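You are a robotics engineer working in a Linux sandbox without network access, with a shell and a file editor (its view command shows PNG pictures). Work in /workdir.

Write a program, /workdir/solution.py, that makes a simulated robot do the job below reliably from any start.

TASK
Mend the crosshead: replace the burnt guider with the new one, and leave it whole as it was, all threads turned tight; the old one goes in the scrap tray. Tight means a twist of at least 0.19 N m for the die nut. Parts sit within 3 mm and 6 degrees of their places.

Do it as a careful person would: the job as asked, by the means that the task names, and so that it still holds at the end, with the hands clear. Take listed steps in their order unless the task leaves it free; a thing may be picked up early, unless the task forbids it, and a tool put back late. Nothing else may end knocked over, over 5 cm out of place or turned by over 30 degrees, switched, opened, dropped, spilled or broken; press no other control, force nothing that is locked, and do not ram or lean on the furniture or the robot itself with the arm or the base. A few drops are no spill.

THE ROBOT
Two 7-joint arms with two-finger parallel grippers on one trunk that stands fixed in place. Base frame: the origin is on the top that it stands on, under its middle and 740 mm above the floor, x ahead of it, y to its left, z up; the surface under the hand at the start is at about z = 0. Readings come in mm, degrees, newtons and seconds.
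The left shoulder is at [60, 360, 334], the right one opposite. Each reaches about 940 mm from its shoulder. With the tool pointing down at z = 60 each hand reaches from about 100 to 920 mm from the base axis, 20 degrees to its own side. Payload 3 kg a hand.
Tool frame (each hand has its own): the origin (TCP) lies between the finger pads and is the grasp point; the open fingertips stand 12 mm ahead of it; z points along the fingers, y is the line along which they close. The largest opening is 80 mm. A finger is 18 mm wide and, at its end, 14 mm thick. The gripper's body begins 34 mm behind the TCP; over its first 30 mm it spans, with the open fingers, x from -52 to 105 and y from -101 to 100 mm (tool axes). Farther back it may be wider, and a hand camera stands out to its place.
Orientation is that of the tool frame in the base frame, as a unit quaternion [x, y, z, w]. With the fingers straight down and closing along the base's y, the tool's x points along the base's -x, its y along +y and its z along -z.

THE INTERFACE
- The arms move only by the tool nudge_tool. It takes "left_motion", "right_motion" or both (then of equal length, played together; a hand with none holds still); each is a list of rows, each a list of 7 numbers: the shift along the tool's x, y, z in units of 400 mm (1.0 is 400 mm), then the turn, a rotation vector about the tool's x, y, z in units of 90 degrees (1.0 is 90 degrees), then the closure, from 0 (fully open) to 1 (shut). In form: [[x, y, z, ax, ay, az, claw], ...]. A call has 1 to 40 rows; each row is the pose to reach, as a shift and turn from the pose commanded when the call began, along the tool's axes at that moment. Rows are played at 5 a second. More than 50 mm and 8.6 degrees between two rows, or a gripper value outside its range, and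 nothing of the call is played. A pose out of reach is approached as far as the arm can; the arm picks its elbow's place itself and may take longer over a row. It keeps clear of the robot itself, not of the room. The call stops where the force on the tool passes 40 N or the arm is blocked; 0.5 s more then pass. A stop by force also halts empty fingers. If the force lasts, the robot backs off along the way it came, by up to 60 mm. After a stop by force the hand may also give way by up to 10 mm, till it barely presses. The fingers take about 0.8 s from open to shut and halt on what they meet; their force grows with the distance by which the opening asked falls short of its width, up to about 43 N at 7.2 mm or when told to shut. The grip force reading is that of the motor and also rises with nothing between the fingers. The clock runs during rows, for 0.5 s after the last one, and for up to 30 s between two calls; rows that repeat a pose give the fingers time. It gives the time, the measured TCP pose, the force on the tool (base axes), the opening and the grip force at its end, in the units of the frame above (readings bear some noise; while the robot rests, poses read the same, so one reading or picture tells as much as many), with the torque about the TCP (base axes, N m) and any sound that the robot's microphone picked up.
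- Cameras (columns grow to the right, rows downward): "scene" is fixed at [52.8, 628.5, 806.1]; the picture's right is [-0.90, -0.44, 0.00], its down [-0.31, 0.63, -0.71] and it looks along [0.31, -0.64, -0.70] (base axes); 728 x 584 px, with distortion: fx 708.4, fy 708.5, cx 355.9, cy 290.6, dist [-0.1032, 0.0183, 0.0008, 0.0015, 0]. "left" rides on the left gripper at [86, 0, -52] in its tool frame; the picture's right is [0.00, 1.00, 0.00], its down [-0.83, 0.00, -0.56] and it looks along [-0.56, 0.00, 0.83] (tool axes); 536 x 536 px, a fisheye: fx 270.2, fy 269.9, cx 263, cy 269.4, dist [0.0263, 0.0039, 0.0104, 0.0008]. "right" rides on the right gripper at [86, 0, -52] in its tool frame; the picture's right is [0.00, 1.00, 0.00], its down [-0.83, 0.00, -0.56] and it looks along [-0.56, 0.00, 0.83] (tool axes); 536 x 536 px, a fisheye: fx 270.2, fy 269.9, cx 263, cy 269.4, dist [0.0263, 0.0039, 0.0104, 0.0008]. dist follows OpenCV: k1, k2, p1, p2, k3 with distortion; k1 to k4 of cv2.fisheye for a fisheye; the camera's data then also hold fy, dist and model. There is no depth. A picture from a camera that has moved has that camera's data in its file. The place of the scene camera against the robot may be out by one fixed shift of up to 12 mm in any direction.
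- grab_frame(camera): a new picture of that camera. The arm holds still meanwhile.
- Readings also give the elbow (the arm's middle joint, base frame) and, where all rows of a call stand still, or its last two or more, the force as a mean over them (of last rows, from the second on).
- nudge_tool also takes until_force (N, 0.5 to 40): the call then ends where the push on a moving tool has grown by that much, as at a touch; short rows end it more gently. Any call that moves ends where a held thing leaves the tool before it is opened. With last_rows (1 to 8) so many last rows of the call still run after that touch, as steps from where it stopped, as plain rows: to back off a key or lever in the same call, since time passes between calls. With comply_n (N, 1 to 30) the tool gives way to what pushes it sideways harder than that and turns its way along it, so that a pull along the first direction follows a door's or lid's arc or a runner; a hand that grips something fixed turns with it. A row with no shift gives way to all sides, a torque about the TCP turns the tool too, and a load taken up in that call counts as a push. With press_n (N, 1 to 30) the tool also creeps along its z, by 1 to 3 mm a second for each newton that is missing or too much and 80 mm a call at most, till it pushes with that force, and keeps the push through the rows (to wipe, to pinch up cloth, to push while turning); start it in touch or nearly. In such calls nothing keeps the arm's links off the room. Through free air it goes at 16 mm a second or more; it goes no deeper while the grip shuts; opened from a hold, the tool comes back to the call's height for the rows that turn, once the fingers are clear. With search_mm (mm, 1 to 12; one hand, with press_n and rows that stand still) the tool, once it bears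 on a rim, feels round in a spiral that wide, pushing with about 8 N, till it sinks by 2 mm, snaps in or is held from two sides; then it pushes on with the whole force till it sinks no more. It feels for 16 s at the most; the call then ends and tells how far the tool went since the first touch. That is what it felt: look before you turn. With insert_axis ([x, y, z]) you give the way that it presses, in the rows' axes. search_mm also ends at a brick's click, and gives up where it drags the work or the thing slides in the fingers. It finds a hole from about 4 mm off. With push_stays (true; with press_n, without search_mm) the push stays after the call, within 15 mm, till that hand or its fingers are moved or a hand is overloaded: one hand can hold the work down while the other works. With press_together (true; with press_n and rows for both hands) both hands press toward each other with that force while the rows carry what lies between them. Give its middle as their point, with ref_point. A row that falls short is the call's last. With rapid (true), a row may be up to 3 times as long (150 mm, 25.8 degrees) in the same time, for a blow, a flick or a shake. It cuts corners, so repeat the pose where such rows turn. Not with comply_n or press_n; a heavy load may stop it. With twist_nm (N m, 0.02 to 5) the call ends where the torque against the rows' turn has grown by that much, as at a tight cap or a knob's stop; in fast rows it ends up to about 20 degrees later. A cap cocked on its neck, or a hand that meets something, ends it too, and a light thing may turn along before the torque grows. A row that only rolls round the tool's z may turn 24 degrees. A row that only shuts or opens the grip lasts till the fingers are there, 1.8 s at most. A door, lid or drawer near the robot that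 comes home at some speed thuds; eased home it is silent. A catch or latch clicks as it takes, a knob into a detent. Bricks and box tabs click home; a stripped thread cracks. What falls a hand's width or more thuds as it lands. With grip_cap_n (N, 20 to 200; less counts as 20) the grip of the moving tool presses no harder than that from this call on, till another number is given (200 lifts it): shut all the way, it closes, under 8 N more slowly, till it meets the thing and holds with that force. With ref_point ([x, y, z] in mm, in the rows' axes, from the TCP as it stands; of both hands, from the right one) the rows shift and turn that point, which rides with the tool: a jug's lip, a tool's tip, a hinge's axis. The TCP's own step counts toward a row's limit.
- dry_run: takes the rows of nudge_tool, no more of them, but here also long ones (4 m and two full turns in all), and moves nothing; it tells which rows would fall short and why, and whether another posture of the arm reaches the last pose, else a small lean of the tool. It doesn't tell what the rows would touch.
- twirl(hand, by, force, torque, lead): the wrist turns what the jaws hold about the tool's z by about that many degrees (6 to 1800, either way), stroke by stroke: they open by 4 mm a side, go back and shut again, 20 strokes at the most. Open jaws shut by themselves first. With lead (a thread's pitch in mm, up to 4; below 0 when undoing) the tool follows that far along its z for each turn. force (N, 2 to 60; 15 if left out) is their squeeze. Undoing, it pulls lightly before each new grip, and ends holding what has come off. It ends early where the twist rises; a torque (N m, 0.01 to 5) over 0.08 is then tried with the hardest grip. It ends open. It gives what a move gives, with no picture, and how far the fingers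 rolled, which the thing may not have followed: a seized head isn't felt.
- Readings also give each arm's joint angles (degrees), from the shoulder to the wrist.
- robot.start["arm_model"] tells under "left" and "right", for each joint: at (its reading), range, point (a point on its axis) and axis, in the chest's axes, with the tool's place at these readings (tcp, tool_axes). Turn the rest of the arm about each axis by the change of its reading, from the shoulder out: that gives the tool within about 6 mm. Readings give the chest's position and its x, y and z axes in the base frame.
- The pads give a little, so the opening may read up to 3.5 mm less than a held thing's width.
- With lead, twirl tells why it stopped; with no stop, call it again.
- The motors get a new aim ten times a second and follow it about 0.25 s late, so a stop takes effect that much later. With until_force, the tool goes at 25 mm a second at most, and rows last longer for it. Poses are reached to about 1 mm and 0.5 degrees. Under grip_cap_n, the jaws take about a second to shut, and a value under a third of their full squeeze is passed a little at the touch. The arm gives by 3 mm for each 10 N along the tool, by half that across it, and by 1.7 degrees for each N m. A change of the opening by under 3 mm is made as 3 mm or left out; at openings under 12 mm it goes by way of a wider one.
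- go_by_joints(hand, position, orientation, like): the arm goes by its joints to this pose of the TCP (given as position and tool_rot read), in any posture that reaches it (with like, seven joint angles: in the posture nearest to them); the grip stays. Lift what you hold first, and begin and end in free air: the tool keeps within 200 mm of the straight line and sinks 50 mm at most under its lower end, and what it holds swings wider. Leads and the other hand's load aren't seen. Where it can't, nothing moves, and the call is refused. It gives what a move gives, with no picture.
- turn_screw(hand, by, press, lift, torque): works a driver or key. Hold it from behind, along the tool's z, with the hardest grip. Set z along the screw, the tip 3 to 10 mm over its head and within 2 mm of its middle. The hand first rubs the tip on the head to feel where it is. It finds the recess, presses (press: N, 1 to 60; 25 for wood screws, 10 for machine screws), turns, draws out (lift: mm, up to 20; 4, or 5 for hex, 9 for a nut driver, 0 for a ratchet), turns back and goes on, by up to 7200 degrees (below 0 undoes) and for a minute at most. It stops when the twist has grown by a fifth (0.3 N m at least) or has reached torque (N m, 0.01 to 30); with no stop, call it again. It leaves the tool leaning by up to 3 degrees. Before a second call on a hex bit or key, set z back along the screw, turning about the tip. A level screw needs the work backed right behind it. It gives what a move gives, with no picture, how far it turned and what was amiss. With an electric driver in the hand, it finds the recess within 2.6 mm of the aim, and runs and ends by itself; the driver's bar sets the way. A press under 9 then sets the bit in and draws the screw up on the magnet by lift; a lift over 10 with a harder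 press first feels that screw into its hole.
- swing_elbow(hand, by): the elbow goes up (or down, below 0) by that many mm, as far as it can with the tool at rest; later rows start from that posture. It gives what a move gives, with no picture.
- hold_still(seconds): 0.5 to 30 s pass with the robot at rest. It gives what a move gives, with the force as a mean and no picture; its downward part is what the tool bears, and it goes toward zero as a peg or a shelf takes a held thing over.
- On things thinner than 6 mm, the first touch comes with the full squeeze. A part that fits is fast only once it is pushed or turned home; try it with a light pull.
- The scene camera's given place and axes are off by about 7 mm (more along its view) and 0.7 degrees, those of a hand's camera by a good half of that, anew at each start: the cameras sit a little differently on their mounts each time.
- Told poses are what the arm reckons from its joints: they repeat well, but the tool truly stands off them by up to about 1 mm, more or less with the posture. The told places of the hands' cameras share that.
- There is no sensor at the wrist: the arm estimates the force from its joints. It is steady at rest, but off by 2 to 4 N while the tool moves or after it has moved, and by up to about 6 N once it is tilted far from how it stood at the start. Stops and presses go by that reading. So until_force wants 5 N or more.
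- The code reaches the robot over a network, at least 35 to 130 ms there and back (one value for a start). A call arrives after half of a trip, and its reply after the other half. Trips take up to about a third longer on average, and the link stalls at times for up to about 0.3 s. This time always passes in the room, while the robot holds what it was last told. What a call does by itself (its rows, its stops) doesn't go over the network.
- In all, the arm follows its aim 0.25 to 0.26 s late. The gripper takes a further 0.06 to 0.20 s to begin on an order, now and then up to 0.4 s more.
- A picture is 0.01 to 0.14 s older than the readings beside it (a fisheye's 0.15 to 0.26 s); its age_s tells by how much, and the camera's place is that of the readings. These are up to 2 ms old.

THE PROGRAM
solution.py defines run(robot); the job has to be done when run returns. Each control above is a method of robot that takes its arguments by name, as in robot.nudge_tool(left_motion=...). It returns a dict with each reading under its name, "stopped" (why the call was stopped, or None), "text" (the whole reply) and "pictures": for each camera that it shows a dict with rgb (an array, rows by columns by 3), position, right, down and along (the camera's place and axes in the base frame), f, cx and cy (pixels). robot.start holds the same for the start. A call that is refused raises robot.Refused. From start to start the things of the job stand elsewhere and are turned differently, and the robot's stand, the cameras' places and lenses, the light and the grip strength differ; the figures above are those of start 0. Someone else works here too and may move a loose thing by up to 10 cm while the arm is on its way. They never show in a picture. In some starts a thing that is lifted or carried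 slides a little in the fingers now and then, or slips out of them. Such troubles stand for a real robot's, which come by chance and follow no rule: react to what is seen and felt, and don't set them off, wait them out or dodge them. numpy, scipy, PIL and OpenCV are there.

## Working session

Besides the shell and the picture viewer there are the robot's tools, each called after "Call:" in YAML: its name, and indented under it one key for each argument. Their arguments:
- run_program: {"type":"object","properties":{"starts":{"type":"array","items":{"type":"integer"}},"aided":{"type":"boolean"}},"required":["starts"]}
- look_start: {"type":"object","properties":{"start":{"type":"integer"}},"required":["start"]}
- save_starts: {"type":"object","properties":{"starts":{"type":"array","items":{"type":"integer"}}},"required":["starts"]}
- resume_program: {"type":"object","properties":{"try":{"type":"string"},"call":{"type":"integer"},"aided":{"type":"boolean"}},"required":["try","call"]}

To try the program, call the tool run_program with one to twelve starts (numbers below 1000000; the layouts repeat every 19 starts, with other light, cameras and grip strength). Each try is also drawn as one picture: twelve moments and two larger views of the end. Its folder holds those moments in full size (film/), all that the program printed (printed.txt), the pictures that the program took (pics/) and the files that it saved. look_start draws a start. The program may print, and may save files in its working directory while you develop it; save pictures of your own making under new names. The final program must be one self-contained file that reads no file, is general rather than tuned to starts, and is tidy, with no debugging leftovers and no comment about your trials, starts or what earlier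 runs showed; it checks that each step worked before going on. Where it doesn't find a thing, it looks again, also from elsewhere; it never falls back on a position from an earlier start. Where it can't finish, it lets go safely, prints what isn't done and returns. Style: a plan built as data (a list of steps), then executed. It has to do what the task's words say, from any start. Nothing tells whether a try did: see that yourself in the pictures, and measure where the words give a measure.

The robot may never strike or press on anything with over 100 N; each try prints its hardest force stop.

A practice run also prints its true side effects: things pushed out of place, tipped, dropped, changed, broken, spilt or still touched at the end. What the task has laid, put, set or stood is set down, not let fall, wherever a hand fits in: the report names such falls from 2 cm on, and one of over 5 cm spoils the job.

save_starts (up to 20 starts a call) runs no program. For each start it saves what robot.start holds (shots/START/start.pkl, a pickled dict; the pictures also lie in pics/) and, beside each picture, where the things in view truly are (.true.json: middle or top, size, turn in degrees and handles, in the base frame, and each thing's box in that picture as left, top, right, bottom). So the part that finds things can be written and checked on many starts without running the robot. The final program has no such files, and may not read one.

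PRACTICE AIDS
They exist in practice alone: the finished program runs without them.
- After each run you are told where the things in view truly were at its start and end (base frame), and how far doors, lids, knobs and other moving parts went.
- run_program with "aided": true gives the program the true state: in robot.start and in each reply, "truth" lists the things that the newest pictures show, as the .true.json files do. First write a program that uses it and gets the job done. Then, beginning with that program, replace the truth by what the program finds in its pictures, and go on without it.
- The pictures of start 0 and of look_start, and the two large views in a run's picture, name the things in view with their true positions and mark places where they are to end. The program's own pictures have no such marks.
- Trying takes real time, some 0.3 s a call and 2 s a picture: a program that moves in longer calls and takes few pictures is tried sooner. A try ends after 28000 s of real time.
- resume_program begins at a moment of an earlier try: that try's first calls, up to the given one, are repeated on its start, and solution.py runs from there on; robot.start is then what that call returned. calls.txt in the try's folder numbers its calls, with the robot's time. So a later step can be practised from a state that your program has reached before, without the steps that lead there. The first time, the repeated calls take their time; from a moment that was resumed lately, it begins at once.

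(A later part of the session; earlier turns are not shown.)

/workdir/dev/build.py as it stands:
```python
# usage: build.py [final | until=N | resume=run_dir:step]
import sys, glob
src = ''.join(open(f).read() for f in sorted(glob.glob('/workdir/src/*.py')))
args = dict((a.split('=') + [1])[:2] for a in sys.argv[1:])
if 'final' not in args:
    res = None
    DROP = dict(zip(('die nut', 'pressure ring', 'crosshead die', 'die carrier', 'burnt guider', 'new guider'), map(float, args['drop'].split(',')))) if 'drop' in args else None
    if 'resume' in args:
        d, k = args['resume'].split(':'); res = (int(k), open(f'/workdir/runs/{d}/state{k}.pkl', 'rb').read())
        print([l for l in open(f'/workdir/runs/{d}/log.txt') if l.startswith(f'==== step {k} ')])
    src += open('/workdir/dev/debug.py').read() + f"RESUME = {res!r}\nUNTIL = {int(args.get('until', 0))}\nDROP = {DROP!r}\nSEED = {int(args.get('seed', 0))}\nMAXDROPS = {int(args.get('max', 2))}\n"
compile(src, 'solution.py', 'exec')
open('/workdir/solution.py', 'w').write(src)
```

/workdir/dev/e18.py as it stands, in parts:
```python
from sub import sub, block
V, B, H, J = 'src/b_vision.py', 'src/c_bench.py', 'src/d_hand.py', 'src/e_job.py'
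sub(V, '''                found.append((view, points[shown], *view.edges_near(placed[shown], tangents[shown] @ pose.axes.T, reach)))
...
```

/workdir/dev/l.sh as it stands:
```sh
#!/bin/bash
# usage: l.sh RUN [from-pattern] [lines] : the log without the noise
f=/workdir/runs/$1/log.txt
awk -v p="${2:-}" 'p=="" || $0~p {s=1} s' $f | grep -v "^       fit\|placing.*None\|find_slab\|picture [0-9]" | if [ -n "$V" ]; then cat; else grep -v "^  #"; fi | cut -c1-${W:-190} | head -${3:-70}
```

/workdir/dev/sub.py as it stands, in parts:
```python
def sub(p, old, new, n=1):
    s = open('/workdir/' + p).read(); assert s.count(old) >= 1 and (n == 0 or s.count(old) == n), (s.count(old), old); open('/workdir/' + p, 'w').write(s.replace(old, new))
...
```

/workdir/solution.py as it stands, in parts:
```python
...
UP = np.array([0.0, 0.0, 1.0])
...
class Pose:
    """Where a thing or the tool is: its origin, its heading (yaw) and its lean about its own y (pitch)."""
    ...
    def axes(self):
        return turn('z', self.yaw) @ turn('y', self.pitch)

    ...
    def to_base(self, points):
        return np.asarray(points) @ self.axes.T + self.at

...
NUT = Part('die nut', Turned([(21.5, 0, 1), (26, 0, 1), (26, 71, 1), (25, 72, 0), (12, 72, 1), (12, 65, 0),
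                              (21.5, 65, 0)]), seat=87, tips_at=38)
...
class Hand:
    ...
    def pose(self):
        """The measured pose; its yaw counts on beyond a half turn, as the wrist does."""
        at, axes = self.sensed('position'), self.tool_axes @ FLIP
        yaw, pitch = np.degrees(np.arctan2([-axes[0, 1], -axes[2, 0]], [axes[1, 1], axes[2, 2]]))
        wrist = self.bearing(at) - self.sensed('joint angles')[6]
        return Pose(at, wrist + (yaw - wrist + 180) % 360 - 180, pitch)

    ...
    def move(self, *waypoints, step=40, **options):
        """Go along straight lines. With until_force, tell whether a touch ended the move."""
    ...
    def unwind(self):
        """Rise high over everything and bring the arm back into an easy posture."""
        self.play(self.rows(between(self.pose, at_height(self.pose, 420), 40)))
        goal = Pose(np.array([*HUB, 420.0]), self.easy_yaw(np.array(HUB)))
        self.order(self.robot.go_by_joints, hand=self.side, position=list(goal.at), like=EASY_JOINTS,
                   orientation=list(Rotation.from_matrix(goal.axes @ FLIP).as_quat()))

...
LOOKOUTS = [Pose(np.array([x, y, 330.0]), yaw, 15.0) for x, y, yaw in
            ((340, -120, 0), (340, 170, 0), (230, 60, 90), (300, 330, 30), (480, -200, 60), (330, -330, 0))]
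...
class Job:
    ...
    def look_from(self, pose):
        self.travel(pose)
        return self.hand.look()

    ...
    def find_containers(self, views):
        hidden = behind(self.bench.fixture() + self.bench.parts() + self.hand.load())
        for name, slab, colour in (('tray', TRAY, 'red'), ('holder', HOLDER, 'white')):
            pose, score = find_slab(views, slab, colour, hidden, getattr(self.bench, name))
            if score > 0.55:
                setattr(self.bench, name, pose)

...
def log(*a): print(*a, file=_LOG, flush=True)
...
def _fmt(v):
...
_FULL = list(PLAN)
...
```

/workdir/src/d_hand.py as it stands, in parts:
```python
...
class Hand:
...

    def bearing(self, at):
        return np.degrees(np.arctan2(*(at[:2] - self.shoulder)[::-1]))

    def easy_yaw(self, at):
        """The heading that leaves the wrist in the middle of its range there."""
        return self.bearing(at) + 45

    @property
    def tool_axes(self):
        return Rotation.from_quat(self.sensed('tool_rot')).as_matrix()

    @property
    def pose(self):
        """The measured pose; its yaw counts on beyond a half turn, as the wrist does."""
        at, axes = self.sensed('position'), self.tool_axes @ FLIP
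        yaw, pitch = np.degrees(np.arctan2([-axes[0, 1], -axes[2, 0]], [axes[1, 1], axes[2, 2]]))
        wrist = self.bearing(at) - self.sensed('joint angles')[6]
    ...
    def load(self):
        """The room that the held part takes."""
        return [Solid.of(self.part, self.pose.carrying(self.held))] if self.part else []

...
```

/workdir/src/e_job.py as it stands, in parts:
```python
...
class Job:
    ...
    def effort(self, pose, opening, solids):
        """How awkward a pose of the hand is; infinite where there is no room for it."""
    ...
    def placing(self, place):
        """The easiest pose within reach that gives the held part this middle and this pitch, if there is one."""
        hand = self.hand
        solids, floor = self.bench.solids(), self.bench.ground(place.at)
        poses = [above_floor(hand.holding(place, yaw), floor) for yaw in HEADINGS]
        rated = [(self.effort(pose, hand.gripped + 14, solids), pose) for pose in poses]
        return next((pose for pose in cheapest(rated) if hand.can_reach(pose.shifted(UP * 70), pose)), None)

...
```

```bash
cd /workdir && cat runs/038_start381/printed.txt; V=1 W=260 dev/l.sh 042_start381 "==== step 7" 40
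```

```text
Trying again: the fingers have not closed on the part.
Trying again: the new guider is not where it was.
Trying again: the new guider cannot be brought to its seat as it is held.
Trying again: the new guider cannot be brought to its seat as it is held.
The crosshead is mended.
==== step 7 fit the new guider (after call 132, t 245.2)
>> take  new guider
    choose_grasp  new guider P([277.4  80.8   9. ] y8 p90.0) -> G(P([310.4  85.4  16.2] y8 p25.0) o46 held P([-27.1   0.  -20.5] y0 p65.0))
  #135 r t251.0 n16  p[311.1, 85.6, 95.3] y8 p24.8 F[0.3, -1.0, -0.1] Mz-0.27 w46.0 f0.0 q[14, 31, 41, 122, -3, 50, 49]  
    near new guider P([277.4  80.8   9. ] y8 p90.0) -> P([277.3  81.3   9. ] y8 p90.0) 0.77
  #137 r t252.4 n2  p[309.7, 85.5, 96.5] y7 p24.8 F[0.1, -0.9, 0.0] Mz-0.29 w46.0 f0.0 q[14, 31, 41, 122, -2, 50, 49]  
  #138 r t256.3 n4 {'until_force': 8} p[310.0, 85.7, 15.8] y8 p24.9 F[-1.6, -0.9, -0.4] Mz-0.12 w46.0 f0.0 q[20, 41, 34, 120, -8, 42, 50]  
  #139 r t257.5 n1 {'grip_cap_n': 200} p[310.2, 85.7, 15.8] y8 p25.3 F[-1.1, -1.4, 0.4] Mz-0.04 w16.8 f32.7 q[20, 42, 34, 119, -8, 43, 50]  
  #140 r t259.1 n5  p[310.5, 85.3, 96.8] y8 p25.2 F[-0.2, -2.4, -1.5] Mz-0.2 w16.8 f33.1 q[14, 31, 41, 122, -3, 50, 48]  
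      T new guider [302, 84, 90] y-82 t90
>> insert  new guider
    placing  P([204.6 150.   99. ] y0 p0.0) -> P([208.2 143.8 107.2] y120 p-65.0)
   dry runs short: 1
  #144 r t265.8 n25  p[208.0, 144.0, 144.1] y120 p-65.2 F[-0.3, -2.5, 0.0] Mz-0.41 w16.8 f32.8 q[-2, 61, 49, 129, -98, -23, 6]  
      T new guider [204, 150, 136] y109 t1
    fit_load  new guider P([-27.1   0.  -20.5] y0 p65.0) True -> Fit([-0.2  0.7 -0.1  1.7] m0.62)
    fit_load  new guider P([-27.1   0.  -20.5] y0 p65.0) False -> Fit([ 2.4  0.7 -1.6  2.6] m0.68)
    sight_head   -> P([205.7 149.2   0. ] y-0 p0.0)
  #146 r t267.2 n2  p[209.7, 143.3, 130.9] y120 p-66.6 F[-0.4, -1.4, -1.8] Mz-0.22 w16.8 f33.3 q[-4, 66, 49, 127, -103, -22, 7]  
      T new guider [206, 150, 123] y109 t2
  #147 r t269.3 n8 {'until_force': 7} p[209.7, 143.0, 115.6] y120 p-66.6 F[-1.2, -2.2, -2.7] Mz-0.38 w16.8 f32.2 q[-4, 69, 48, 126, -103, -21, 5] stopped in row 8 (right hand): the force on the tool changed by as much as was asked; the commanded pose now lies 
      T new guider [206, 149, 108] y109 t2
  #148 r t275.6 n2 {'press_n': 10, 'search_mm': 3} p[209.4, 144.0, 106.5] y120 p-67.0 F[-0.4, -3.0, 0.0] Mz-0.26 w16.8 f33.2 q[-2, 70, 47, 125, -103, -23, 4] stopped in row 2 (right hand): it sank and bears again, or is held from two sides; the commanded pose 
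      T new guider [205, 150, 99] y110 t1
  #149 r t276.5 n1  p[209.5, 144.0, 106.4] y120 p-67.0 F[0.0, -2.6, -1.3] Mz-0.26 w30.7 f0.0 q[-2, 70, 47, 125, -103, -23, 4]  
  #150 r t278.3 n6  p[208.8, 143.4, 225.8] y120 p-67.2 F[-0.5, -0.8, -2.8] Mz-0.3 w30.7 f0.1 q[-7, 53, 57, 128, -110, -26, 27]  
  #151 r t280.1 n5  p[209.7, 143.9, 420.5] y120 p-67.1 F[0.9, -2.1, -2.5] Mz-0.29 w30.7 f0.0 q[-19, 43, 89, 112, -152, -32, 94]  
  #152 r t284.7 n0 UNWIND p[300.1, -79.7, 420.3] y94 p-0.0 F[0.8, -0.5, 0.0] Mz-0.08 w30.7 f0.0 q[25, -36, 18, 138, 11, 77, -56]  
  #154 r t288.0 n13  p[205.1, 149.7, 153.2] y120 p0.1 F[-0.9, -1.2, -0.1] Mz0.0 w30.7 f0.3 q[35, 16, 37, 131, -16, 37, -34]  
    sight_head   -> P([204.9 149.8   0. ] y-0 p0.0)
    height_on_head  new guider  -> -1.47
==== step 8 fit the die carrier (after call 155, t 288.0)
>> take  die carrier
    choose_grasp  die carrier P([220.    4.9   0. ] y150 p0.0) -> G(P([220.    4.9  30.5] y150 p0.0) o66 held P([  0.    0.  -30.5] y0 p0.0))
  #158 r t291.0 n7  p[219.9, 5.0, 93.7] y150 p-0.1 F[-0.8, -1.3, 0.0] Mz0.01 w65.7 f0.0 q[21, 7, 41, 156, -16, 18, -71]  
    near die carrier P([220.    4.9   0. ] y150 p0.0) -> P([221.3   3.5   0. ] y150 p0.0) 0.70
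  #160 r t292.2 n2  p[221.3, 3.7, 93.6] y150 p-0.3 F[-1.2, 0.0, -0.2] Mz-0.28 w65.7 f0.0 q[20, 7, 41, 155, -15, 19, -72]  
  #161 r t295.4 n3 {'until_force': 8} p[221.8, 3.7, 29.8] y150 p0.4 F[-0.1, -0.6, 0.9] Mz0.06 w65.7 f0.1 q[35, 21, 22, 151, -43, 12, -52]  
  #162 r t297.1 n1 {'grip_cap_n': 200} p[221.8, 3.7, 29.8] y150 p0.3 F[0.1, -0.7, 0.6] Mz0.02 w37.8 f33.6 q[35, 21, 21, 151, -43, 12, -52]  
  #163 r t298.7 n5  p[222.3, 3.0, 112.2] y150 p0.4 F[-0.8, -0.9, -2.1] Mz-0.18 w37.8 f33.0 q[15, 3, 49, 156, -7, 21, -79]  
```

```bash
cd /workdir && grep -B14 -A16 "^!! Trying" runs/042_start472/log.txt | grep -v "^       fit\|find_slab\|picture" | cut -c1-330; echo; grep -oh "passed its limit at [0-9]* N" runs/0[23]*/log.txt runs/04*/log.txt | sort | uniq -c | sort -k6 -n | tail -12
```

```text
  #157 r t275.9 n10  p[100.3, -185.9, 96.7] y45 p25.1 F[-1.2, 0.2, 1.8] Mz-0.17 w45.9 f0.1 q[8, -60, 86, 173, 70, 83, -25]  
    near new guider P([  99.5 -186.4    0. ] y0 p0.0) -> P([  99.6 -186.2    0. ] y0 p0.0) 0.73
  #159 r t277.2 n2  p[99.4, -185.9, 96.7] y45 p25.0 F[-1.7, -0.1, 1.7] Mz0.02 w45.9 f0.2 q[8, -62, 86, 173, 71, 85, -26]  
  #160 r t280.4 n3 {'until_force': 8} p[99.1, -186.6, 34.7] y45 p25.1 F[-0.2, 2.4, 2.8] Mz0.17 w45.9 f0.1 q[-3, -58, 106, 170, 85, 77, -30]  
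  #161 r t282.1 n1 {'grip_cap_n': 200} p[99.1, -186.6, 34.7] y45 p25.1 F[0.1, 2.4, 3.1] Mz0.1 w17.0 f30.6 q[-3, -58, 106, 170, 85, 77, -30]  
      T new guider [99, -186, 25] y130 t2
  #162 r t283.8 n5  p[99.5, -186.2, 115.5] y45 p25.1 F[-1.9, 0.6, -0.6] Mz0.05 w17.0 f30.7 q[10, -72, 84, 173, 70, 95, -26]  
      T new guider [100, -186, 106] y130 t2
>> insert  new guider
    placing  P([255.9  49.1  99. ] y0 p0.0) -> P([255.9  49.1 108.7] y30 p25.0)
   dry runs short: 8
  #173 r t287.6 n18  p[197.0, -39.8, 156.0] y36 p25.1 F[-2.3, 0.4, 1.2] Mz-0.07 w17.0 f31.0 q[-25, -58, 86, 144, 59, 90, -19]  ["right hand out of reach, approached as far as the arm can: row 11 (row 11: the arm would meet the robot's body; short by 12.0 mm and 1.0 degrees)"]
      T new guider [198, -39, 146] y120 t2
!! Trying again: the arm falls short of its aim.
>> recover  the arm falls short of its aim
  #174 r t289.6 n7  p[196.4, -39.4, 419.6] y36 p25.1 F[-0.7, 2.2, 0.1] Mz0.02 w17.0 f30.7 q[-19, -54, 55, 123, 36, 118, -13]  
      T new guider [197, -39, 410] y120 t2
  #175 r t291.7 n0 UNWIND p[300.0, -79.7, 419.9] y94 p0.3 F[-1.7, -2.5, 1.4] Mz0.02 w17.0 f30.6 q[25, -37, 19, 138, 11, 77, -56]  
      T new guider [300, -75, 412] y-179 t25
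>> take  new guider
>> insert  new guider
    placing  P([255.9  49.1  99. ] y0 p0.0) -> P([255.9  49.1 108.7] y105 p25.0)
  #178 r t295.6 n15  p[254.4, 50.4, 145.3] y105 p24.6 F[0.1, -2.4, 3.7] Mz-0.04 w17.0 f31.2 q[28, 16, 41, 130, -27, 61, -15]  
      T new guider [254, 51, 136] y-170 t2
    fit_load  new guider P([ 14.7   0.  -31.4] y0 p-25.0) True -> Fit([ 0.6 -0.9 -0.  -0.4] m0.58)
    fit_load  new guider P([ 14.7   0.  -31.4] y0 p-25.0) False -> Fit([-1.  -0.8  0.2 -3.5] m0.62)
    sight_head   -> P([256.1  49.3   0. ] y-0 p0.0)
  #180 r t297.1 n2  p[255.0, 48.5, 133.2] y105 p25.2 F[-0.6, -1.2, 2.7] Mz0.09 w17.0 f31.1 q[29, 18, 40, 130, -29, 61, -14]  

     21 passed its limit at 40 N
      1 passed its limit at 45 N
```

```bash
cd /workdir && grep -n grab_frame runs/038_start381/calls.txt | tr '\n' ';' | cut -c1-1500; ls runs/038_start381/pics/*.png | xargs -n1 basename | tr '\n' ' '
```

```text
3:3 4.2 s grab_frame;5:5 6.7 s grab_frame;8:8 15.4 s grab_frame;11:11 17.9 s grab_frame;14:14 20.3 s grab_frame;17:17 43.3 s grab_frame;51:51 116.1 s grab_frame;63:63 137.1 s grab_frame;71:71 147.5 s grab_frame;81:81 163.1 s grab_frame;89:89 174.7 s grab_frame;99:99 190.7 s grab_frame;107:107 201.0 s grab_frame;117:117 215.6 s grab_frame;125:125 226.2 s grab_frame;132:132 238.4 s grab_frame;136:136 245.2 s grab_frame;145:145 257.2 s grab_frame;150:150 261.6 s grab_frame;153:153 263.6 s grab_frame;156:156 267.2 s grab_frame;159:159 272.3 s grab_frame;162:162 275.9 s grab_frame;166:166 298.2 s grab_frame;174:174 309.6 s grab_frame;186:186 333.2 s grab_frame;195:195 356.0 s grab_frame;209:209 382.8 s grab_frame;218:218 401.8 s grab_frame;220:220 403.5 s grab_frame;228:228 422.0 s grab_frame;232:232 425.2 s grab_frame;240:240 436.4 s grab_frame;249:249 447.2 s grab_frame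;253:253 452.3 s grab_frame;261:261 465.3 s grab_frame;269:269 474.4 s grab_frame;273:273 477.9 s grab_frame;281:281 490.6 s grab_frame;289:289 499.8 s grab_frame;293:293 504.1 s grab_frame;301:301 518.4 s grab_frame;310:310 529.7 s grab_frame;313:313 534.0 s grab_frame;364:364 619.9 s grab_frame;
000_left.png 000_right.png 000_scene.png 003_right.png 006_right.png 010_right.png 013_right.png 016_right.png 020_right.png 066_right.png 080_right.png 090_right.png 101_right.png 110_right.png 122_right.png 131_right.png 142_right.png 151_right.png 159_right.png 164_right.png 173_right.png 179_right.png 182_right.png 185_right.png 189_right.png 192_right.png 197_right.png 206_right.png 219_right.png 229_right.png 244_right.png 254_right.png 256_right.png 265_right.png 269_right.png 277_right.png 287_right.png 291_right.png 300_right.png 308_right.png 312_right.png 321_right.png 329_right.png 333_right.png 342_right.png 351_right.png 354_right.png 408_right.png 
```

```bash
cd /workdir && sed -n 132,148p runs/038_start381/calls.txt | tr '\n' ';'; python - <<'E'
from PIL import Image, ImageDraw
import json
ns=[159,164,173,179,182,185]
im=Image.new('RGB',(536*3,536*2))
for i,n in enumerate(ns):
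    p=Image.open(f'/workdir/runs/038_start381/pics/{n:03d}_right.png'); j=json.load(open(f'/workdir/runs/038_start381/pics/{n:03d}_right.json'))
    ImageDraw.Draw(p).text((5,5),f"{n} {j.get('position')}",fill='yellow')
    im.paste(p,(536*(i%3),536*(i//3)))
im.save('/tmp/m.png')
E
```

```text
132 238.4 s grab_frame;133 239.7 s dry_run;134 239.8 s dry_run;135 245.2 s nudge_tool;136 245.2 s grab_frame;137 246.4 s nudge_tool;138 250.4 s nudge_tool;139 251.5 s nudge_tool;140 252.5 s nudge_tool;141 254.1 s nudge_tool;142 255.5 s dry_run;143 255.6 s dry_run;144 257.2 s nudge_tool;145 257.2 s grab_frame;146 258.5 s nudge_tool;147 259.5 s nudge_tool;148 259.6 s dry_run;
```

View /tmp/m.png

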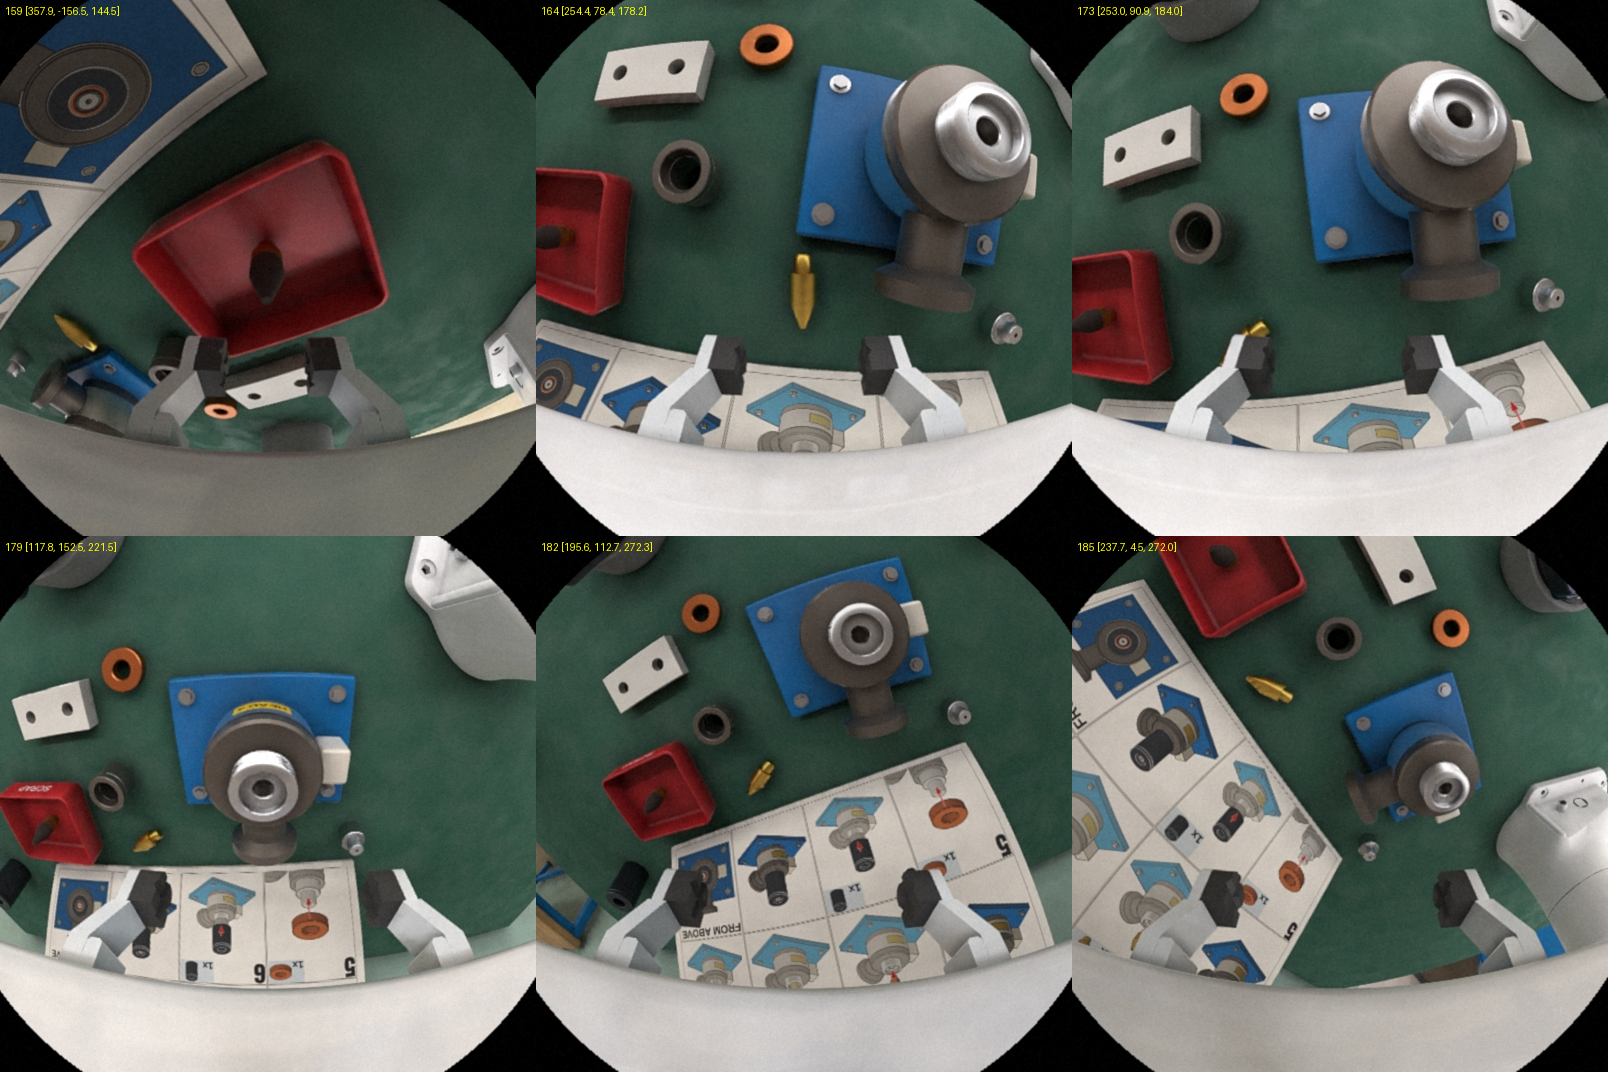

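```bash
cd /workdir && python dev/build.py until=7 && cat >> solution.py <<'E'
_co2 = carry_out
def carry_out(job, step, arguments):
    if list(arguments) == [NUT] and step is _FULL[2][1]:
        h, b = job.hand, job.bench
        x = -np.sign(b.tray.axes[0, 1]) * b.tray.axes[:, 1]     # the tray's short axis, toward the robot
        far = b.tray.at - x * 66 + UP * 24
        yaw = np.degrees(np.arctan2(-x[1], -x[0]))
        h.opening = 70
        h.unwind()
        h.move(Pose(far + UP * 200, yaw), Pose(far, yaw))
        h.move(Pose(far + x * (52 + 10 * (int(h.robot.start['pictures']['right']['rgb'].sum()) % 3)), yaw), step=5)
        h.move(Pose(h.pose.at - x * 8, yaw), Pose(h.pose.at - x * 8 + UP * 200, yaw))
        h.unwind()
        b.tray = None
        job.find_containers([job.look_from(l) for l in LOOKOUTS[:2]])
        log('tray now', _fmt(b.tray))
    return _co2(job, step, arguments)
E
```

```text
(no output)
```

Call:
run_program:
  starts: [395,414,433,478]
  aided: true

```text
start 395: the program ran to its end; ended at 64 s after 18 calls; force stops 1, the hardest at 54 N; side effects: xh scrap is still touched; picture: runs/043_start395/film.png
truly, at the start (base frame, mm): new guider middle [146.0, -116.0, 25.0], turned -142.0 degrees; crosshead die middle [255.0, 0.0, 130.0], turned -90.0 degrees; pressure ring middle [255.0, 0.0, 139.0], turned -90.0 degrees; die nut middle [255.0, 0.0, 115.0], turned -90.0 degrees; scrap top [322.0, -249.0, 4.0], turned -89.0 degrees; leaflet middle [560.0, -79.0, 133.0], turned -100.0 degrees
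truly, at the end (base frame, mm): die nut middle [255.0, 0.0, 115.0], turned -90.0 degrees; scrap top [277.0, -251.0, 5.0], turned -90.0 degrees; scrap tray middle [277.0, -251.0, 18.0], turned -90.0 degrees; leaflet middle [560.0, -79.0, 133.0], turned -100.0 degrees
CRASH Trouble('the arm was stopped: stopped in row 16 (right hand): the force on the tool passed its limit at 54 N ( [('carry_out', 1763), ('move', 865)]
cpu 30 calls 18 pics 5

start 414: the program ran to its end; ended at 306 s after 277 calls; force stops 0; side effects: none; picture: runs/043_start414/film.png
truly, at the start (base frame, mm): new guider middle [146.0, -116.0, 25.0], turned -142.0 degrees; crosshead die middle [255.0, 0.0, 130.0], turned -90.0 degrees; pressure ring middle [255.0, 0.0, 139.0], turned -90.0 degrees; die nut middle [255.0, 0.0, 115.0], turned -90.0 degrees; scrap top [322.0, -249.0, 4.0], turned -89.0 degrees; leaflet middle [560.0, -79.0, 133.0], turned -100.0 degrees; scrap tray middle [322.0, -249.0, 18.0], turned -89.0 degrees
truly, at the end (base frame, mm): new guider middle [146.0, -116.0, 25.0], turned -142.0 degrees; crosshead die middle [371.0, -115.0, 17.0], turned -90.0 degrees; pressure ring middle [386.0, 95.0, 6.0], turned -90.0 degrees; die nut middle [281.0, 155.0, 36.0], turned -71.0 degrees; burnt guider middle [295.0, -249.0, 29.0], turned -178.0 degrees; scrap top [278.0, -249.0, 4.0], turned -90.0 degrees; scrap tray middle [278.0, -249.0, 18.0], turned -90.0 degrees; leaflet middle [560.0, -79.0, 133.0], turned -100.0 degrees
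The crosshead is mended.
cpu 44 calls 277 pics 20

start 433: the program ran to its end; ended at 272 s after 181 calls; force stops 0; side effects: none; picture: runs/043_start433/film.png
truly, at the start (base frame, mm): new guider middle [146.0, -116.0, 25.0], turned -142.0 degrees; crosshead die middle [255.0, 0.0, 130.0], turned -90.0 degrees; pressure ring middle [255.0, 0.0, 139.0], turned -90.0 degrees; die nut middle [255.0, 0.0, 115.0], turned -90.0 degrees; scrap top [322.0, -249.0, 4.0], turned -89.0 degrees; leaflet middle [560.0, -79.0, 133.0], turned -100.0 degrees; scrap tray middle [322.0, -249.0, 18.0], turned -89.0 degrees
truly, at the end (base frame, mm): new guider middle [146.0, -116.0, 25.0], turned -142.0 degrees; die carrier middle [130.0, 66.0, 18.0], turned 150.0 degrees; crosshead die middle [371.0, -116.0, 17.0], turned -90.0 degrees; pressure ring middle [386.0, 94.0, 6.0], turned -90.0 degrees; die nut middle [281.0, 154.0, 36.0], turned -68.0 degrees; burnt guider middle [293.0, -249.0, 29.0], turned 165.0 degrees; scrap top [280.0, -249.0, 4.0], turned -90.0 degrees; scrap tray middle [280.0, -249.0, 18.0], turned -90.0 degrees; leaflet middle [560.0, -79.0, 133.0], turned -100.0 degrees
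The crosshead is mended.
cpu 41 calls 181 pics 18

start 478: the program ran to its end; ended at 62 s after 18 calls; force stops 1, the hardest at 54 N; side effects: xh scrap is still touched; picture: runs/043_start478/film.png
truly, at the start (base frame, mm): crosshead die middle [255.0, 50.0, 130.0], turned -90.0 degrees; pressure ring middle [255.0, 50.0, 139.0], turned -90.0 degrees; die nut middle [255.0, 50.0, 115.0], turned -90.0 degrees; scrap top [311.0, -203.0, 4.0], turned 82.0 degrees; leaflet middle [552.0, 125.0, 133.0], turned -83.0 degrees; scrap tray middle [311.0, -203.0, 18.0], turned 82.0 degrees
truly, at the end (base frame, mm): crosshead die middle [255.0, 50.0, 130.0], turned -90.0 degrees; pressure ring middle [255.0, 50.0, 139.0], turned -90.0 degrees; die nut middle [255.0, 50.0, 115.0], turned -90.0 degrees; scrap top [277.0, -197.0, 4.0], turned 81.0 degrees; scrap tray middle [277.0, -197.0, 18.0], turned 81.0 degrees; leaflet middle [552.0, 125.0, 133.0], turned -83.0 degrees
CRASH Trouble('the arm was stopped: stopped in row 13 (right hand): the force on the tool passed its limit at 54 N ( [('carry_out', 1763), ('move', 865)]
cpu 28 calls 18 pics 5
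```

```bash
cd /workdir && for s in 414 433; do echo == $s; grep -c "placing.*None" runs/043_start$s/log.txt; V=1 W=300 dev/l.sh 043_start$s "==== step 6" 70 | tail -n +10 | grep -v fit_load; done
```

```text
== 414
6
  #132 r t254.4 n1 {'grip_cap_n': 200} p[255.4, -1.5, 106.4] y105 p-0.1 F[0.5, 0.2, -0.4] Mz0.12 w16.9 f30.3 q[56, 4, 4, 154, -1, 20, -42]  
  #133 r t255.6 n3  p[255.2, -1.2, 131.9] y105 p-0.1 F[-1.3, 0.6, -1.1] Mz-0.19 w16.9 f30.3 q[56, 0, 5, 154, 0, 25, -43]  
      T burnt guider [255, 0, 124] y-90 t0
    placing  P([ 294.  -251.9   29. ] y0 p0.0) -> P([ 294.  -251.9   36. ] y0 p0.0)
   dry runs short: 36
  #172 r t263.2 n19  p[295.0, -251.6, 143.2] y0 p0.0 F[-0.3, -0.1, -1.2] Mz0.07 w16.9 f30.2 q[-31, -90, 85, 173, 85, 90, -25]  
      T burnt guider [296, -251, 135] y165 t0
  #174 r t265.1 n2  p[292.5, -248.6, 143.5] y-0 p0.5 F[-0.2, -0.2, -1.1] Mz-0.04 w16.9 f30.3 q[-31, -98, 87, 173, 88, 99, -24]  
      T burnt guider [294, -248, 136] y165 t1
  #175 r t265.9 n5 {'until_force': 7} p[292.5, -248.6, 143.5] y-0 p0.3 F[0.0, -0.3, -1.0] Mz-0.03 w16.9 f30.3 q[-31, -98, 87, 173, 88, 99, -24]  ['right hand out of reach, approached as far as the arm can: row 1 (row 1: joint 2, 4 at its end (1 is at the shoulder); short by 21.0 mm and 0.0 degrees)'
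!! Trying again: the arm falls short of its aim.
>> recover  the arm falls short of its aim
  #176 r t267.8 n7  p[291.9, -249.5, 419.8] y-0 p0.3 F[-0.3, -1.2, 0.2] Mz-0.1 w16.9 f30.1 q[-40, -78, 35, 147, 36, 105, -21]  
      T burnt guider [293, -249, 410] y167 t0
  #177 r t270.5 n0 UNWIND p[299.9, -80.0, 419.8] y94 p0.1 F[-0.3, -0.4, 0.4] Mz-0.01 w16.9 f30.3 q[25, -37, 19, 138, 11, 77, -56]  
      T burnt guider [300, -79, 410] y-99 t0
>> take  burnt guider
    placing  P([ 292.5 -250.1   29. ] y0 p-0.0) -> P([ 293.6 -250.6   36. ] y165 p0.0)
   dry runs short: 42
  #222 r t278.2 n17  p[293.9, -250.7, 141.8] y165 p-0.1 F[0.1, 0.2, -0.1] Mz-0.01 w16.9 f29.9 q[-31, -97, 87, 173, 88, 97, -190]  
      T burnt guider [293, -250, 132] y-28 t0
  #224 r t279.9 n2  p[293.3, -248.5, 143.4] y165 p-0.1 F[0.4, -0.1, 0.0] Mz-0.01 w16.9 f29.4 q[-31, -98, 87, 173, 88, 98, -189]  
      T burnt guider [292, -248, 134] y-28 t0
  #225 r t280.7 n5 {'until_force': 7} p[293.3, -248.6, 143.4] y165 p-0.1 F[0.2, 0.0, -0.1] Mz0.0 w16.9 f30.2 q[-31, -98, 87, 173, 88, 98, -189]  ['right hand out of reach, approached as far as the arm can: row 1 (row 1: joint 2, 4 at its end (1 is at the shoulder); short by 22.0 mm and 0.0 degrees)'
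!! Trying again: the arm falls short of its aim.
>> recover  the arm falls short of its aim
  #226 r t282.7 n7  p[292.8, -249.8, 420.4] y165 p-0.1 F[-0.5, 0.1, -0.5] Mz-0.11 w16.9 f30.0 q[-38, -77, 34, 147, 34, 103, -185]  
      T burnt guider [292, -249, 411] y-28 t0
  #227 r t286.5 n0 UNWIND p[299.8, -79.9, 420.0] y95 p-0.2 F[0.3, -0.9, -0.3] Mz-0.02 w16.9 f30.1 q[25, -37, 19, 138, 11, 77, -56]  
      T burnt guider [299, -79, 411] y-99 t0
>> take  burnt guider
    placing  P([ 291.6 -250.1   29. ] y0 p-0.0) -> P([ 291.3 -250.5   36. ] y15 p0.0)
   dry runs short: 39
  #269 r t294.0 n17  p[292.9, -250.4, 142.8] y15 p0.4 F[1.2, 0.6, -0.1] Mz0.11 w16.9 f30.1 q[-31, -98, 87, 173, 88, 98, -40]  
      T burnt guider [294, -250, 133] y-178 t0
  #271 r t295.7 n2  p[292.9, -250.4, 142.8] y15 p0.4 F[1.1, 0.6, -0.2] Mz0.11 w16.9 f30.3 q[-31, -98, 87, 173, 88, 98, -40]  
  #272 r t299.8 n5 {'until_force': 7} p[293.4, -249.3, 60.1] y15 p0.1 F[0.2, 0.4, -0.9] Mz0.18 w16.9 f30.0 q[-34, -81, 105, 171, 104, 79, -41]  
      T burnt guider [294, -249, 50] y-178 t0
  #273 r t302.2 n9 {'until_force': 7} p[293.3, -249.2, 38.8] y15 p-0.3 F[1.3, -0.3, 0.6] Mz0.12 w16.9 f30.1 q[-35, -82, 111, 170, 110, 78, -41]  
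      T burnt guider [294, -249, 29] y-178 t1
  #274 r t303.6 n7 {'until_force': 7} p[293.4, -249.4, 38.6] y15 p-0.3 F[-0.5, -0.8, 1.2] Mz0.11 w16.9 f30.1 q[-34, -84, 111, 170, 110, 80, -41] stopped in row 4 (right hand): the force on the tool changed by as much as was asked; the commanded pose now lies on the row's lin 
  #275 r t304.6 n1  p[293.4, -249.4, 38.6] y15 p-0.3 F[-0.7, -1.1, 0.6] Mz0.11 w31.0 f0.0 q[-34, -84, 111, 170, 110, 80, -41]  
  #276 r t306.0 n4  p[293.3, -249.3, 93.0] y15 p-0.3 F[0.7, 0.2, 0.4] Mz-0.13 w31.0 f0.0 q[-31, -82, 97, 173, 96, 81, -40]  
    near burnt guider P([ 293.1 -249.5    4. ] y15 p0.0) -> P([ 294.5 -249.6    4. ] y15 p0.0) 0.80
!! The crosshead is mended.
!! cpu 44 calls 277 pics 20
== 433
2
  #131 r t251.7 n1 {'grip_cap_n': 200} p[254.5, -0.6, 106.1] y105 p-0.1 F[2.0, 1.1, -2.1] Mz-0.04 w16.8 f42.8 q[55, 4, 6, 154, -1, 20, -42]  
  #132 r t252.8 n3  p[254.2, -0.7, 132.2] y105 p-0.0 F[1.0, 0.4, -1.6] Mz0.01 w16.8 f42.7 q[54, 0, 6, 154, 0, 25, -43]  
      T burnt guider [254, 0, 124] y-90 t0
    placing  P([ 296.2 -250.6   29. ] y0 p0.0) -> P([ 296.2 -250.6   36. ] y0 p0.0)
   dry runs short: 38
  #173 r t260.3 n19  p[296.2, -250.4, 142.1] y0 p-0.1 F[1.3, 1.6, -2.8] Mz0.0 w16.8 f43.1 q[-31, -85, 84, 173, 83, 85, -24]  
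      T burnt guider [296, -250, 134] y165 t0
  #175 r t261.8 n2  p[293.9, -247.9, 141.7] y-0 p-0.2 F[2.4, 2.0, -0.9] Mz0.03 w16.8 f43.2 q[-30, -98, 88, 173, 89, 98, -24]  
      T burnt guider [294, -248, 134] y165 t0
  #176 r t265.8 n5 {'until_force': 7} p[292.5, -249.9, 60.4] y0 p0.2 F[2.5, 0.3, -2.0] Mz0.12 w16.8 f42.7 q[-34, -82, 105, 171, 104, 80, -26]  
      T burnt guider [292, -250, 52] y165 t0
  #177 r t268.2 n9 {'until_force': 7} p[294.0, -248.3, 38.8] y0 p-0.3 F[1.7, 1.4, -1.8] Mz0.06 w16.8 f42.8 q[-35, -83, 111, 170, 110, 79, -26]  
      T burnt guider [294, -248, 31] y165 t0
  #178 r t269.9 n7 {'until_force': 7} p[293.5, -249.0, 37.1] y-0 p0.0 F[1.8, 1.3, 1.1] Mz-0.02 w16.8 f42.5 q[-35, -84, 112, 170, 111, 81, -25] stopped in row 6 (right hand): the force on the tool changed by as much as was asked; the commanded pose now lies on the row's lin 
      T burnt guider [293, -249, 29] y165 t0
  #179 r t270.9 n1  p[293.4, -249.0, 37.1] y-0 p0.0 F[1.7, 1.1, 0.6] Mz-0.01 w30.8 f0.2 q[-35, -84, 112, 170, 111, 81, -25]  
  #180 r t272.3 n4  p[293.4, -248.7, 92.7] y-0 p0.3 F[3.2, 0.9, -1.8] Mz0.05 w30.8 f0.0 q[-32, -79, 96, 173, 95, 78, -25]  
    near burnt guider P([ 293.3 -248.6    4. ] y-0 p0.0) -> P([ 293.7 -248.7    4. ] y-0 p0.0) 0.73
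!! The crosshead is mended.
!! cpu 41 calls 181 pics 18
```

```bash
cd /workdir && sed -n '/^_co2 = carry_out/,$p' solution.py > dev/push_tray.py && sed -i 's/yaw), step=5)/yaw), step=3, until_force=15)/' dev/push_tray.py && cd dev && python - <<'E'
from sub import sub
sub('src/d_hand.py', '''    @property
    def tool_axes(self):''', '''    def cramped(self, pose):
        """Whether the wrist would be so close to the shoulder that the arm can hardly move there."""
        return np.linalg.norm(pose.to_base(UP * 210)[:2] - self.shoulder) < 275

    @property
    def tool_axes(self):''')
sub('src/e_job.py', "rated = [(self.effort(pose, hand.gripped + 14, solids), pose) for pose in poses]",
    "rated = [(self.effort(pose, hand.gripped + 14, solids), pose) for pose in poses if not hand.cramped(pose)]")
E
cd .. && python dev/build.py until=7 && cat dev/push_tray.py >> solution.py && tail -22 solution.py | head -14
```

```text
RESUME = None
UNTIL = 7
DROP = None
SEED = 0
MAXDROPS = 2
_co2 = carry_out
def carry_out(job, step, arguments):
    if list(arguments) == [NUT] and step is _FULL[2][1]:
        h, b = job.hand, job.bench
        x = -np.sign(b.tray.axes[0, 1]) * b.tray.axes[:, 1]     # the tray's short axis, toward the robot
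        far = b.tray.at - x * 66 + UP * 24
        yaw = np.degrees(np.arctan2(-x[1], -x[0]))
        h.opening = 70
        h.unwind()
```

Call:
run_program:
  starts: [395,414,433,478]
  aided: true

```text
start 395: the program ran to its end; ended at 285 s after 143 calls; force stops 0; side effects: none; picture: runs/044_start395/film.png
truly, at the start (base frame, mm): new guider middle [146.0, -116.0, 25.0], turned -142.0 degrees; crosshead die middle [255.0, 0.0, 130.0], turned -90.0 degrees; pressure ring middle [255.0, 0.0, 139.0], turned -90.0 degrees; die nut middle [255.0, 0.0, 115.0], turned -90.0 degrees; scrap top [322.0, -249.0, 4.0], turned -89.0 degrees; leaflet middle [560.0, -79.0, 133.0], turned -100.0 degrees
truly, at the end (base frame, mm): new guider middle [146.0, -116.0, 25.0], turned -142.0 degrees; die carrier middle [129.0, 65.0, 18.0], turned 151.0 degrees; crosshead die middle [371.0, -117.0, 17.0], turned -90.0 degrees; pressure ring middle [400.0, 78.0, 6.0], turned -105.0 degrees; die nut middle [281.0, 154.0, 36.0], turned -69.0 degrees; burnt guider middle [290.0, -244.0, 13.0], turned 106.0 degrees; scrap top [277.0, -248.0, 4.0], turned -90.0 degrees; scrap tray middle [277.0, -248.0, 18.0], turned -90.0 degrees; leaflet middle [560.0, -79.0, 133.0], turned -100.0 degrees
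The crosshead is mended.
cpu 43 calls 143 pics 18

start 414: the program ran to its end; ended at 262 s after 143 calls; force stops 0; side effects: none; picture: runs/044_start414/film.png
truly, at the start (base frame, mm): new guider middle [146.0, -116.0, 25.0], turned -142.0 degrees; crosshead die middle [255.0, 0.0, 130.0], turned -90.0 degrees; pressure ring middle [255.0, 0.0, 139.0], turned -90.0 degrees; die nut middle [255.0, 0.0, 115.0], turned -90.0 degrees; scrap top [322.0, -249.0, 4.0], turned -89.0 degrees; leaflet middle [560.0, -79.0, 133.0], turned -100.0 degrees; scrap tray middle [322.0, -249.0, 18.0], turned -89.0 degrees
truly, at the end (base frame, mm): new guider middle [146.0, -116.0, 25.0], turned -142.0 degrees; die carrier middle [130.0, 66.0, 18.0], turned 150.0 degrees; crosshead die middle [371.0, -115.0, 17.0], turned -90.0 degrees; pressure ring middle [386.0, 94.0, 6.0], turned -91.0 degrees; die nut middle [282.0, 154.0, 36.0], turned -71.0 degrees; burnt guider middle [291.0, -244.0, 13.0], turned 106.0 degrees; scrap top [277.0, -248.0, 4.0], turned -90.0 degrees; scrap tray middle [277.0, -248.0, 18.0], turned -90.0 degrees; leaflet middle [560.0, -79.0, 133.0], turned -100.0 degrees
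The crosshead is mended.
cpu 32 calls 143 pics 18

start 433: the program ran to its end; ended at 274 s after 143 calls; force stops 0; side effects: none; picture: runs/044_start433/film.png
truly, at the start (base frame, mm): new guider middle [146.0, -116.0, 25.0], turned -142.0 degrees; crosshead die middle [255.0, 0.0, 130.0], turned -90.0 degrees; pressure ring middle [255.0, 0.0, 139.0], turned -90.0 degrees; die nut middle [255.0, 0.0, 115.0], turned -90.0 degrees; scrap top [322.0, -249.0, 4.0], turned -89.0 degrees; leaflet middle [560.0, -79.0, 133.0], turned -100.0 degrees; scrap tray middle [322.0, -249.0, 18.0], turned -89.0 degrees
truly, at the end (base frame, mm): new guider middle [146.0, -116.0, 25.0], turned -142.0 degrees; die carrier middle [129.0, 65.0, 18.0], turned 150.0 degrees; crosshead die middle [371.0, -115.0, 17.0], turned -90.0 degrees; pressure ring middle [386.0, 93.0, 6.0], turned -90.0 degrees; die nut middle [280.0, 155.0, 36.0], turned -70.0 degrees; burnt guider middle [294.0, -242.0, 13.0], turned 106.0 degrees; scrap top [280.0, -248.0, 4.0], turned -90.0 degrees; scrap tray middle [280.0, -248.0, 18.0], turned -90.0 degrees; leaflet middle [560.0, -79.0, 133.0], turned -100.0 degrees
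The crosshead is mended.
cpu 41 calls 143 pics 18

start 478: the program ran to its end; ended at 283 s after 146 calls; force stops 0; side effects: none; picture: runs/044_start478/film.png
truly, at the start (base frame, mm): crosshead die middle [255.0, 50.0, 130.0], turned -90.0 degrees; pressure ring middle [255.0, 50.0, 139.0], turned -90.0 degrees; die nut middle [255.0, 50.0, 115.0], turned -90.0 degrees; scrap top [311.0, -203.0, 4.0], turned 82.0 degrees; leaflet middle [552.0, 125.0, 133.0], turned -83.0 degrees; scrap tray middle [311.0, -203.0, 18.0], turned 82.0 degrees
truly, at the end (base frame, mm): new guider middle [155.0, -38.0, 25.0], turned 104.0 degrees; die carrier middle [401.0, 34.0, 18.0], turned -60.0 degrees; crosshead die middle [384.0, 121.0, 17.0], turned -105.0 degrees; pressure ring middle [326.0, 197.0, 6.0], turned -75.0 degrees; die nut middle [384.0, -71.0, 36.0], turned -115.0 degrees; burnt guider middle [292.0, -198.0, 29.0], turned 165.0 degrees; scrap top [277.0, -197.0, 4.0], turned 81.0 degrees; scrap tray middle [277.0, -197.0, 18.0], turned 81.0 degrees; leaflet middle [552.0, 125.0, 133.0], turned -83.0 degrees
The crosshead is mended.
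cpu 41 calls 146 pics 18
```

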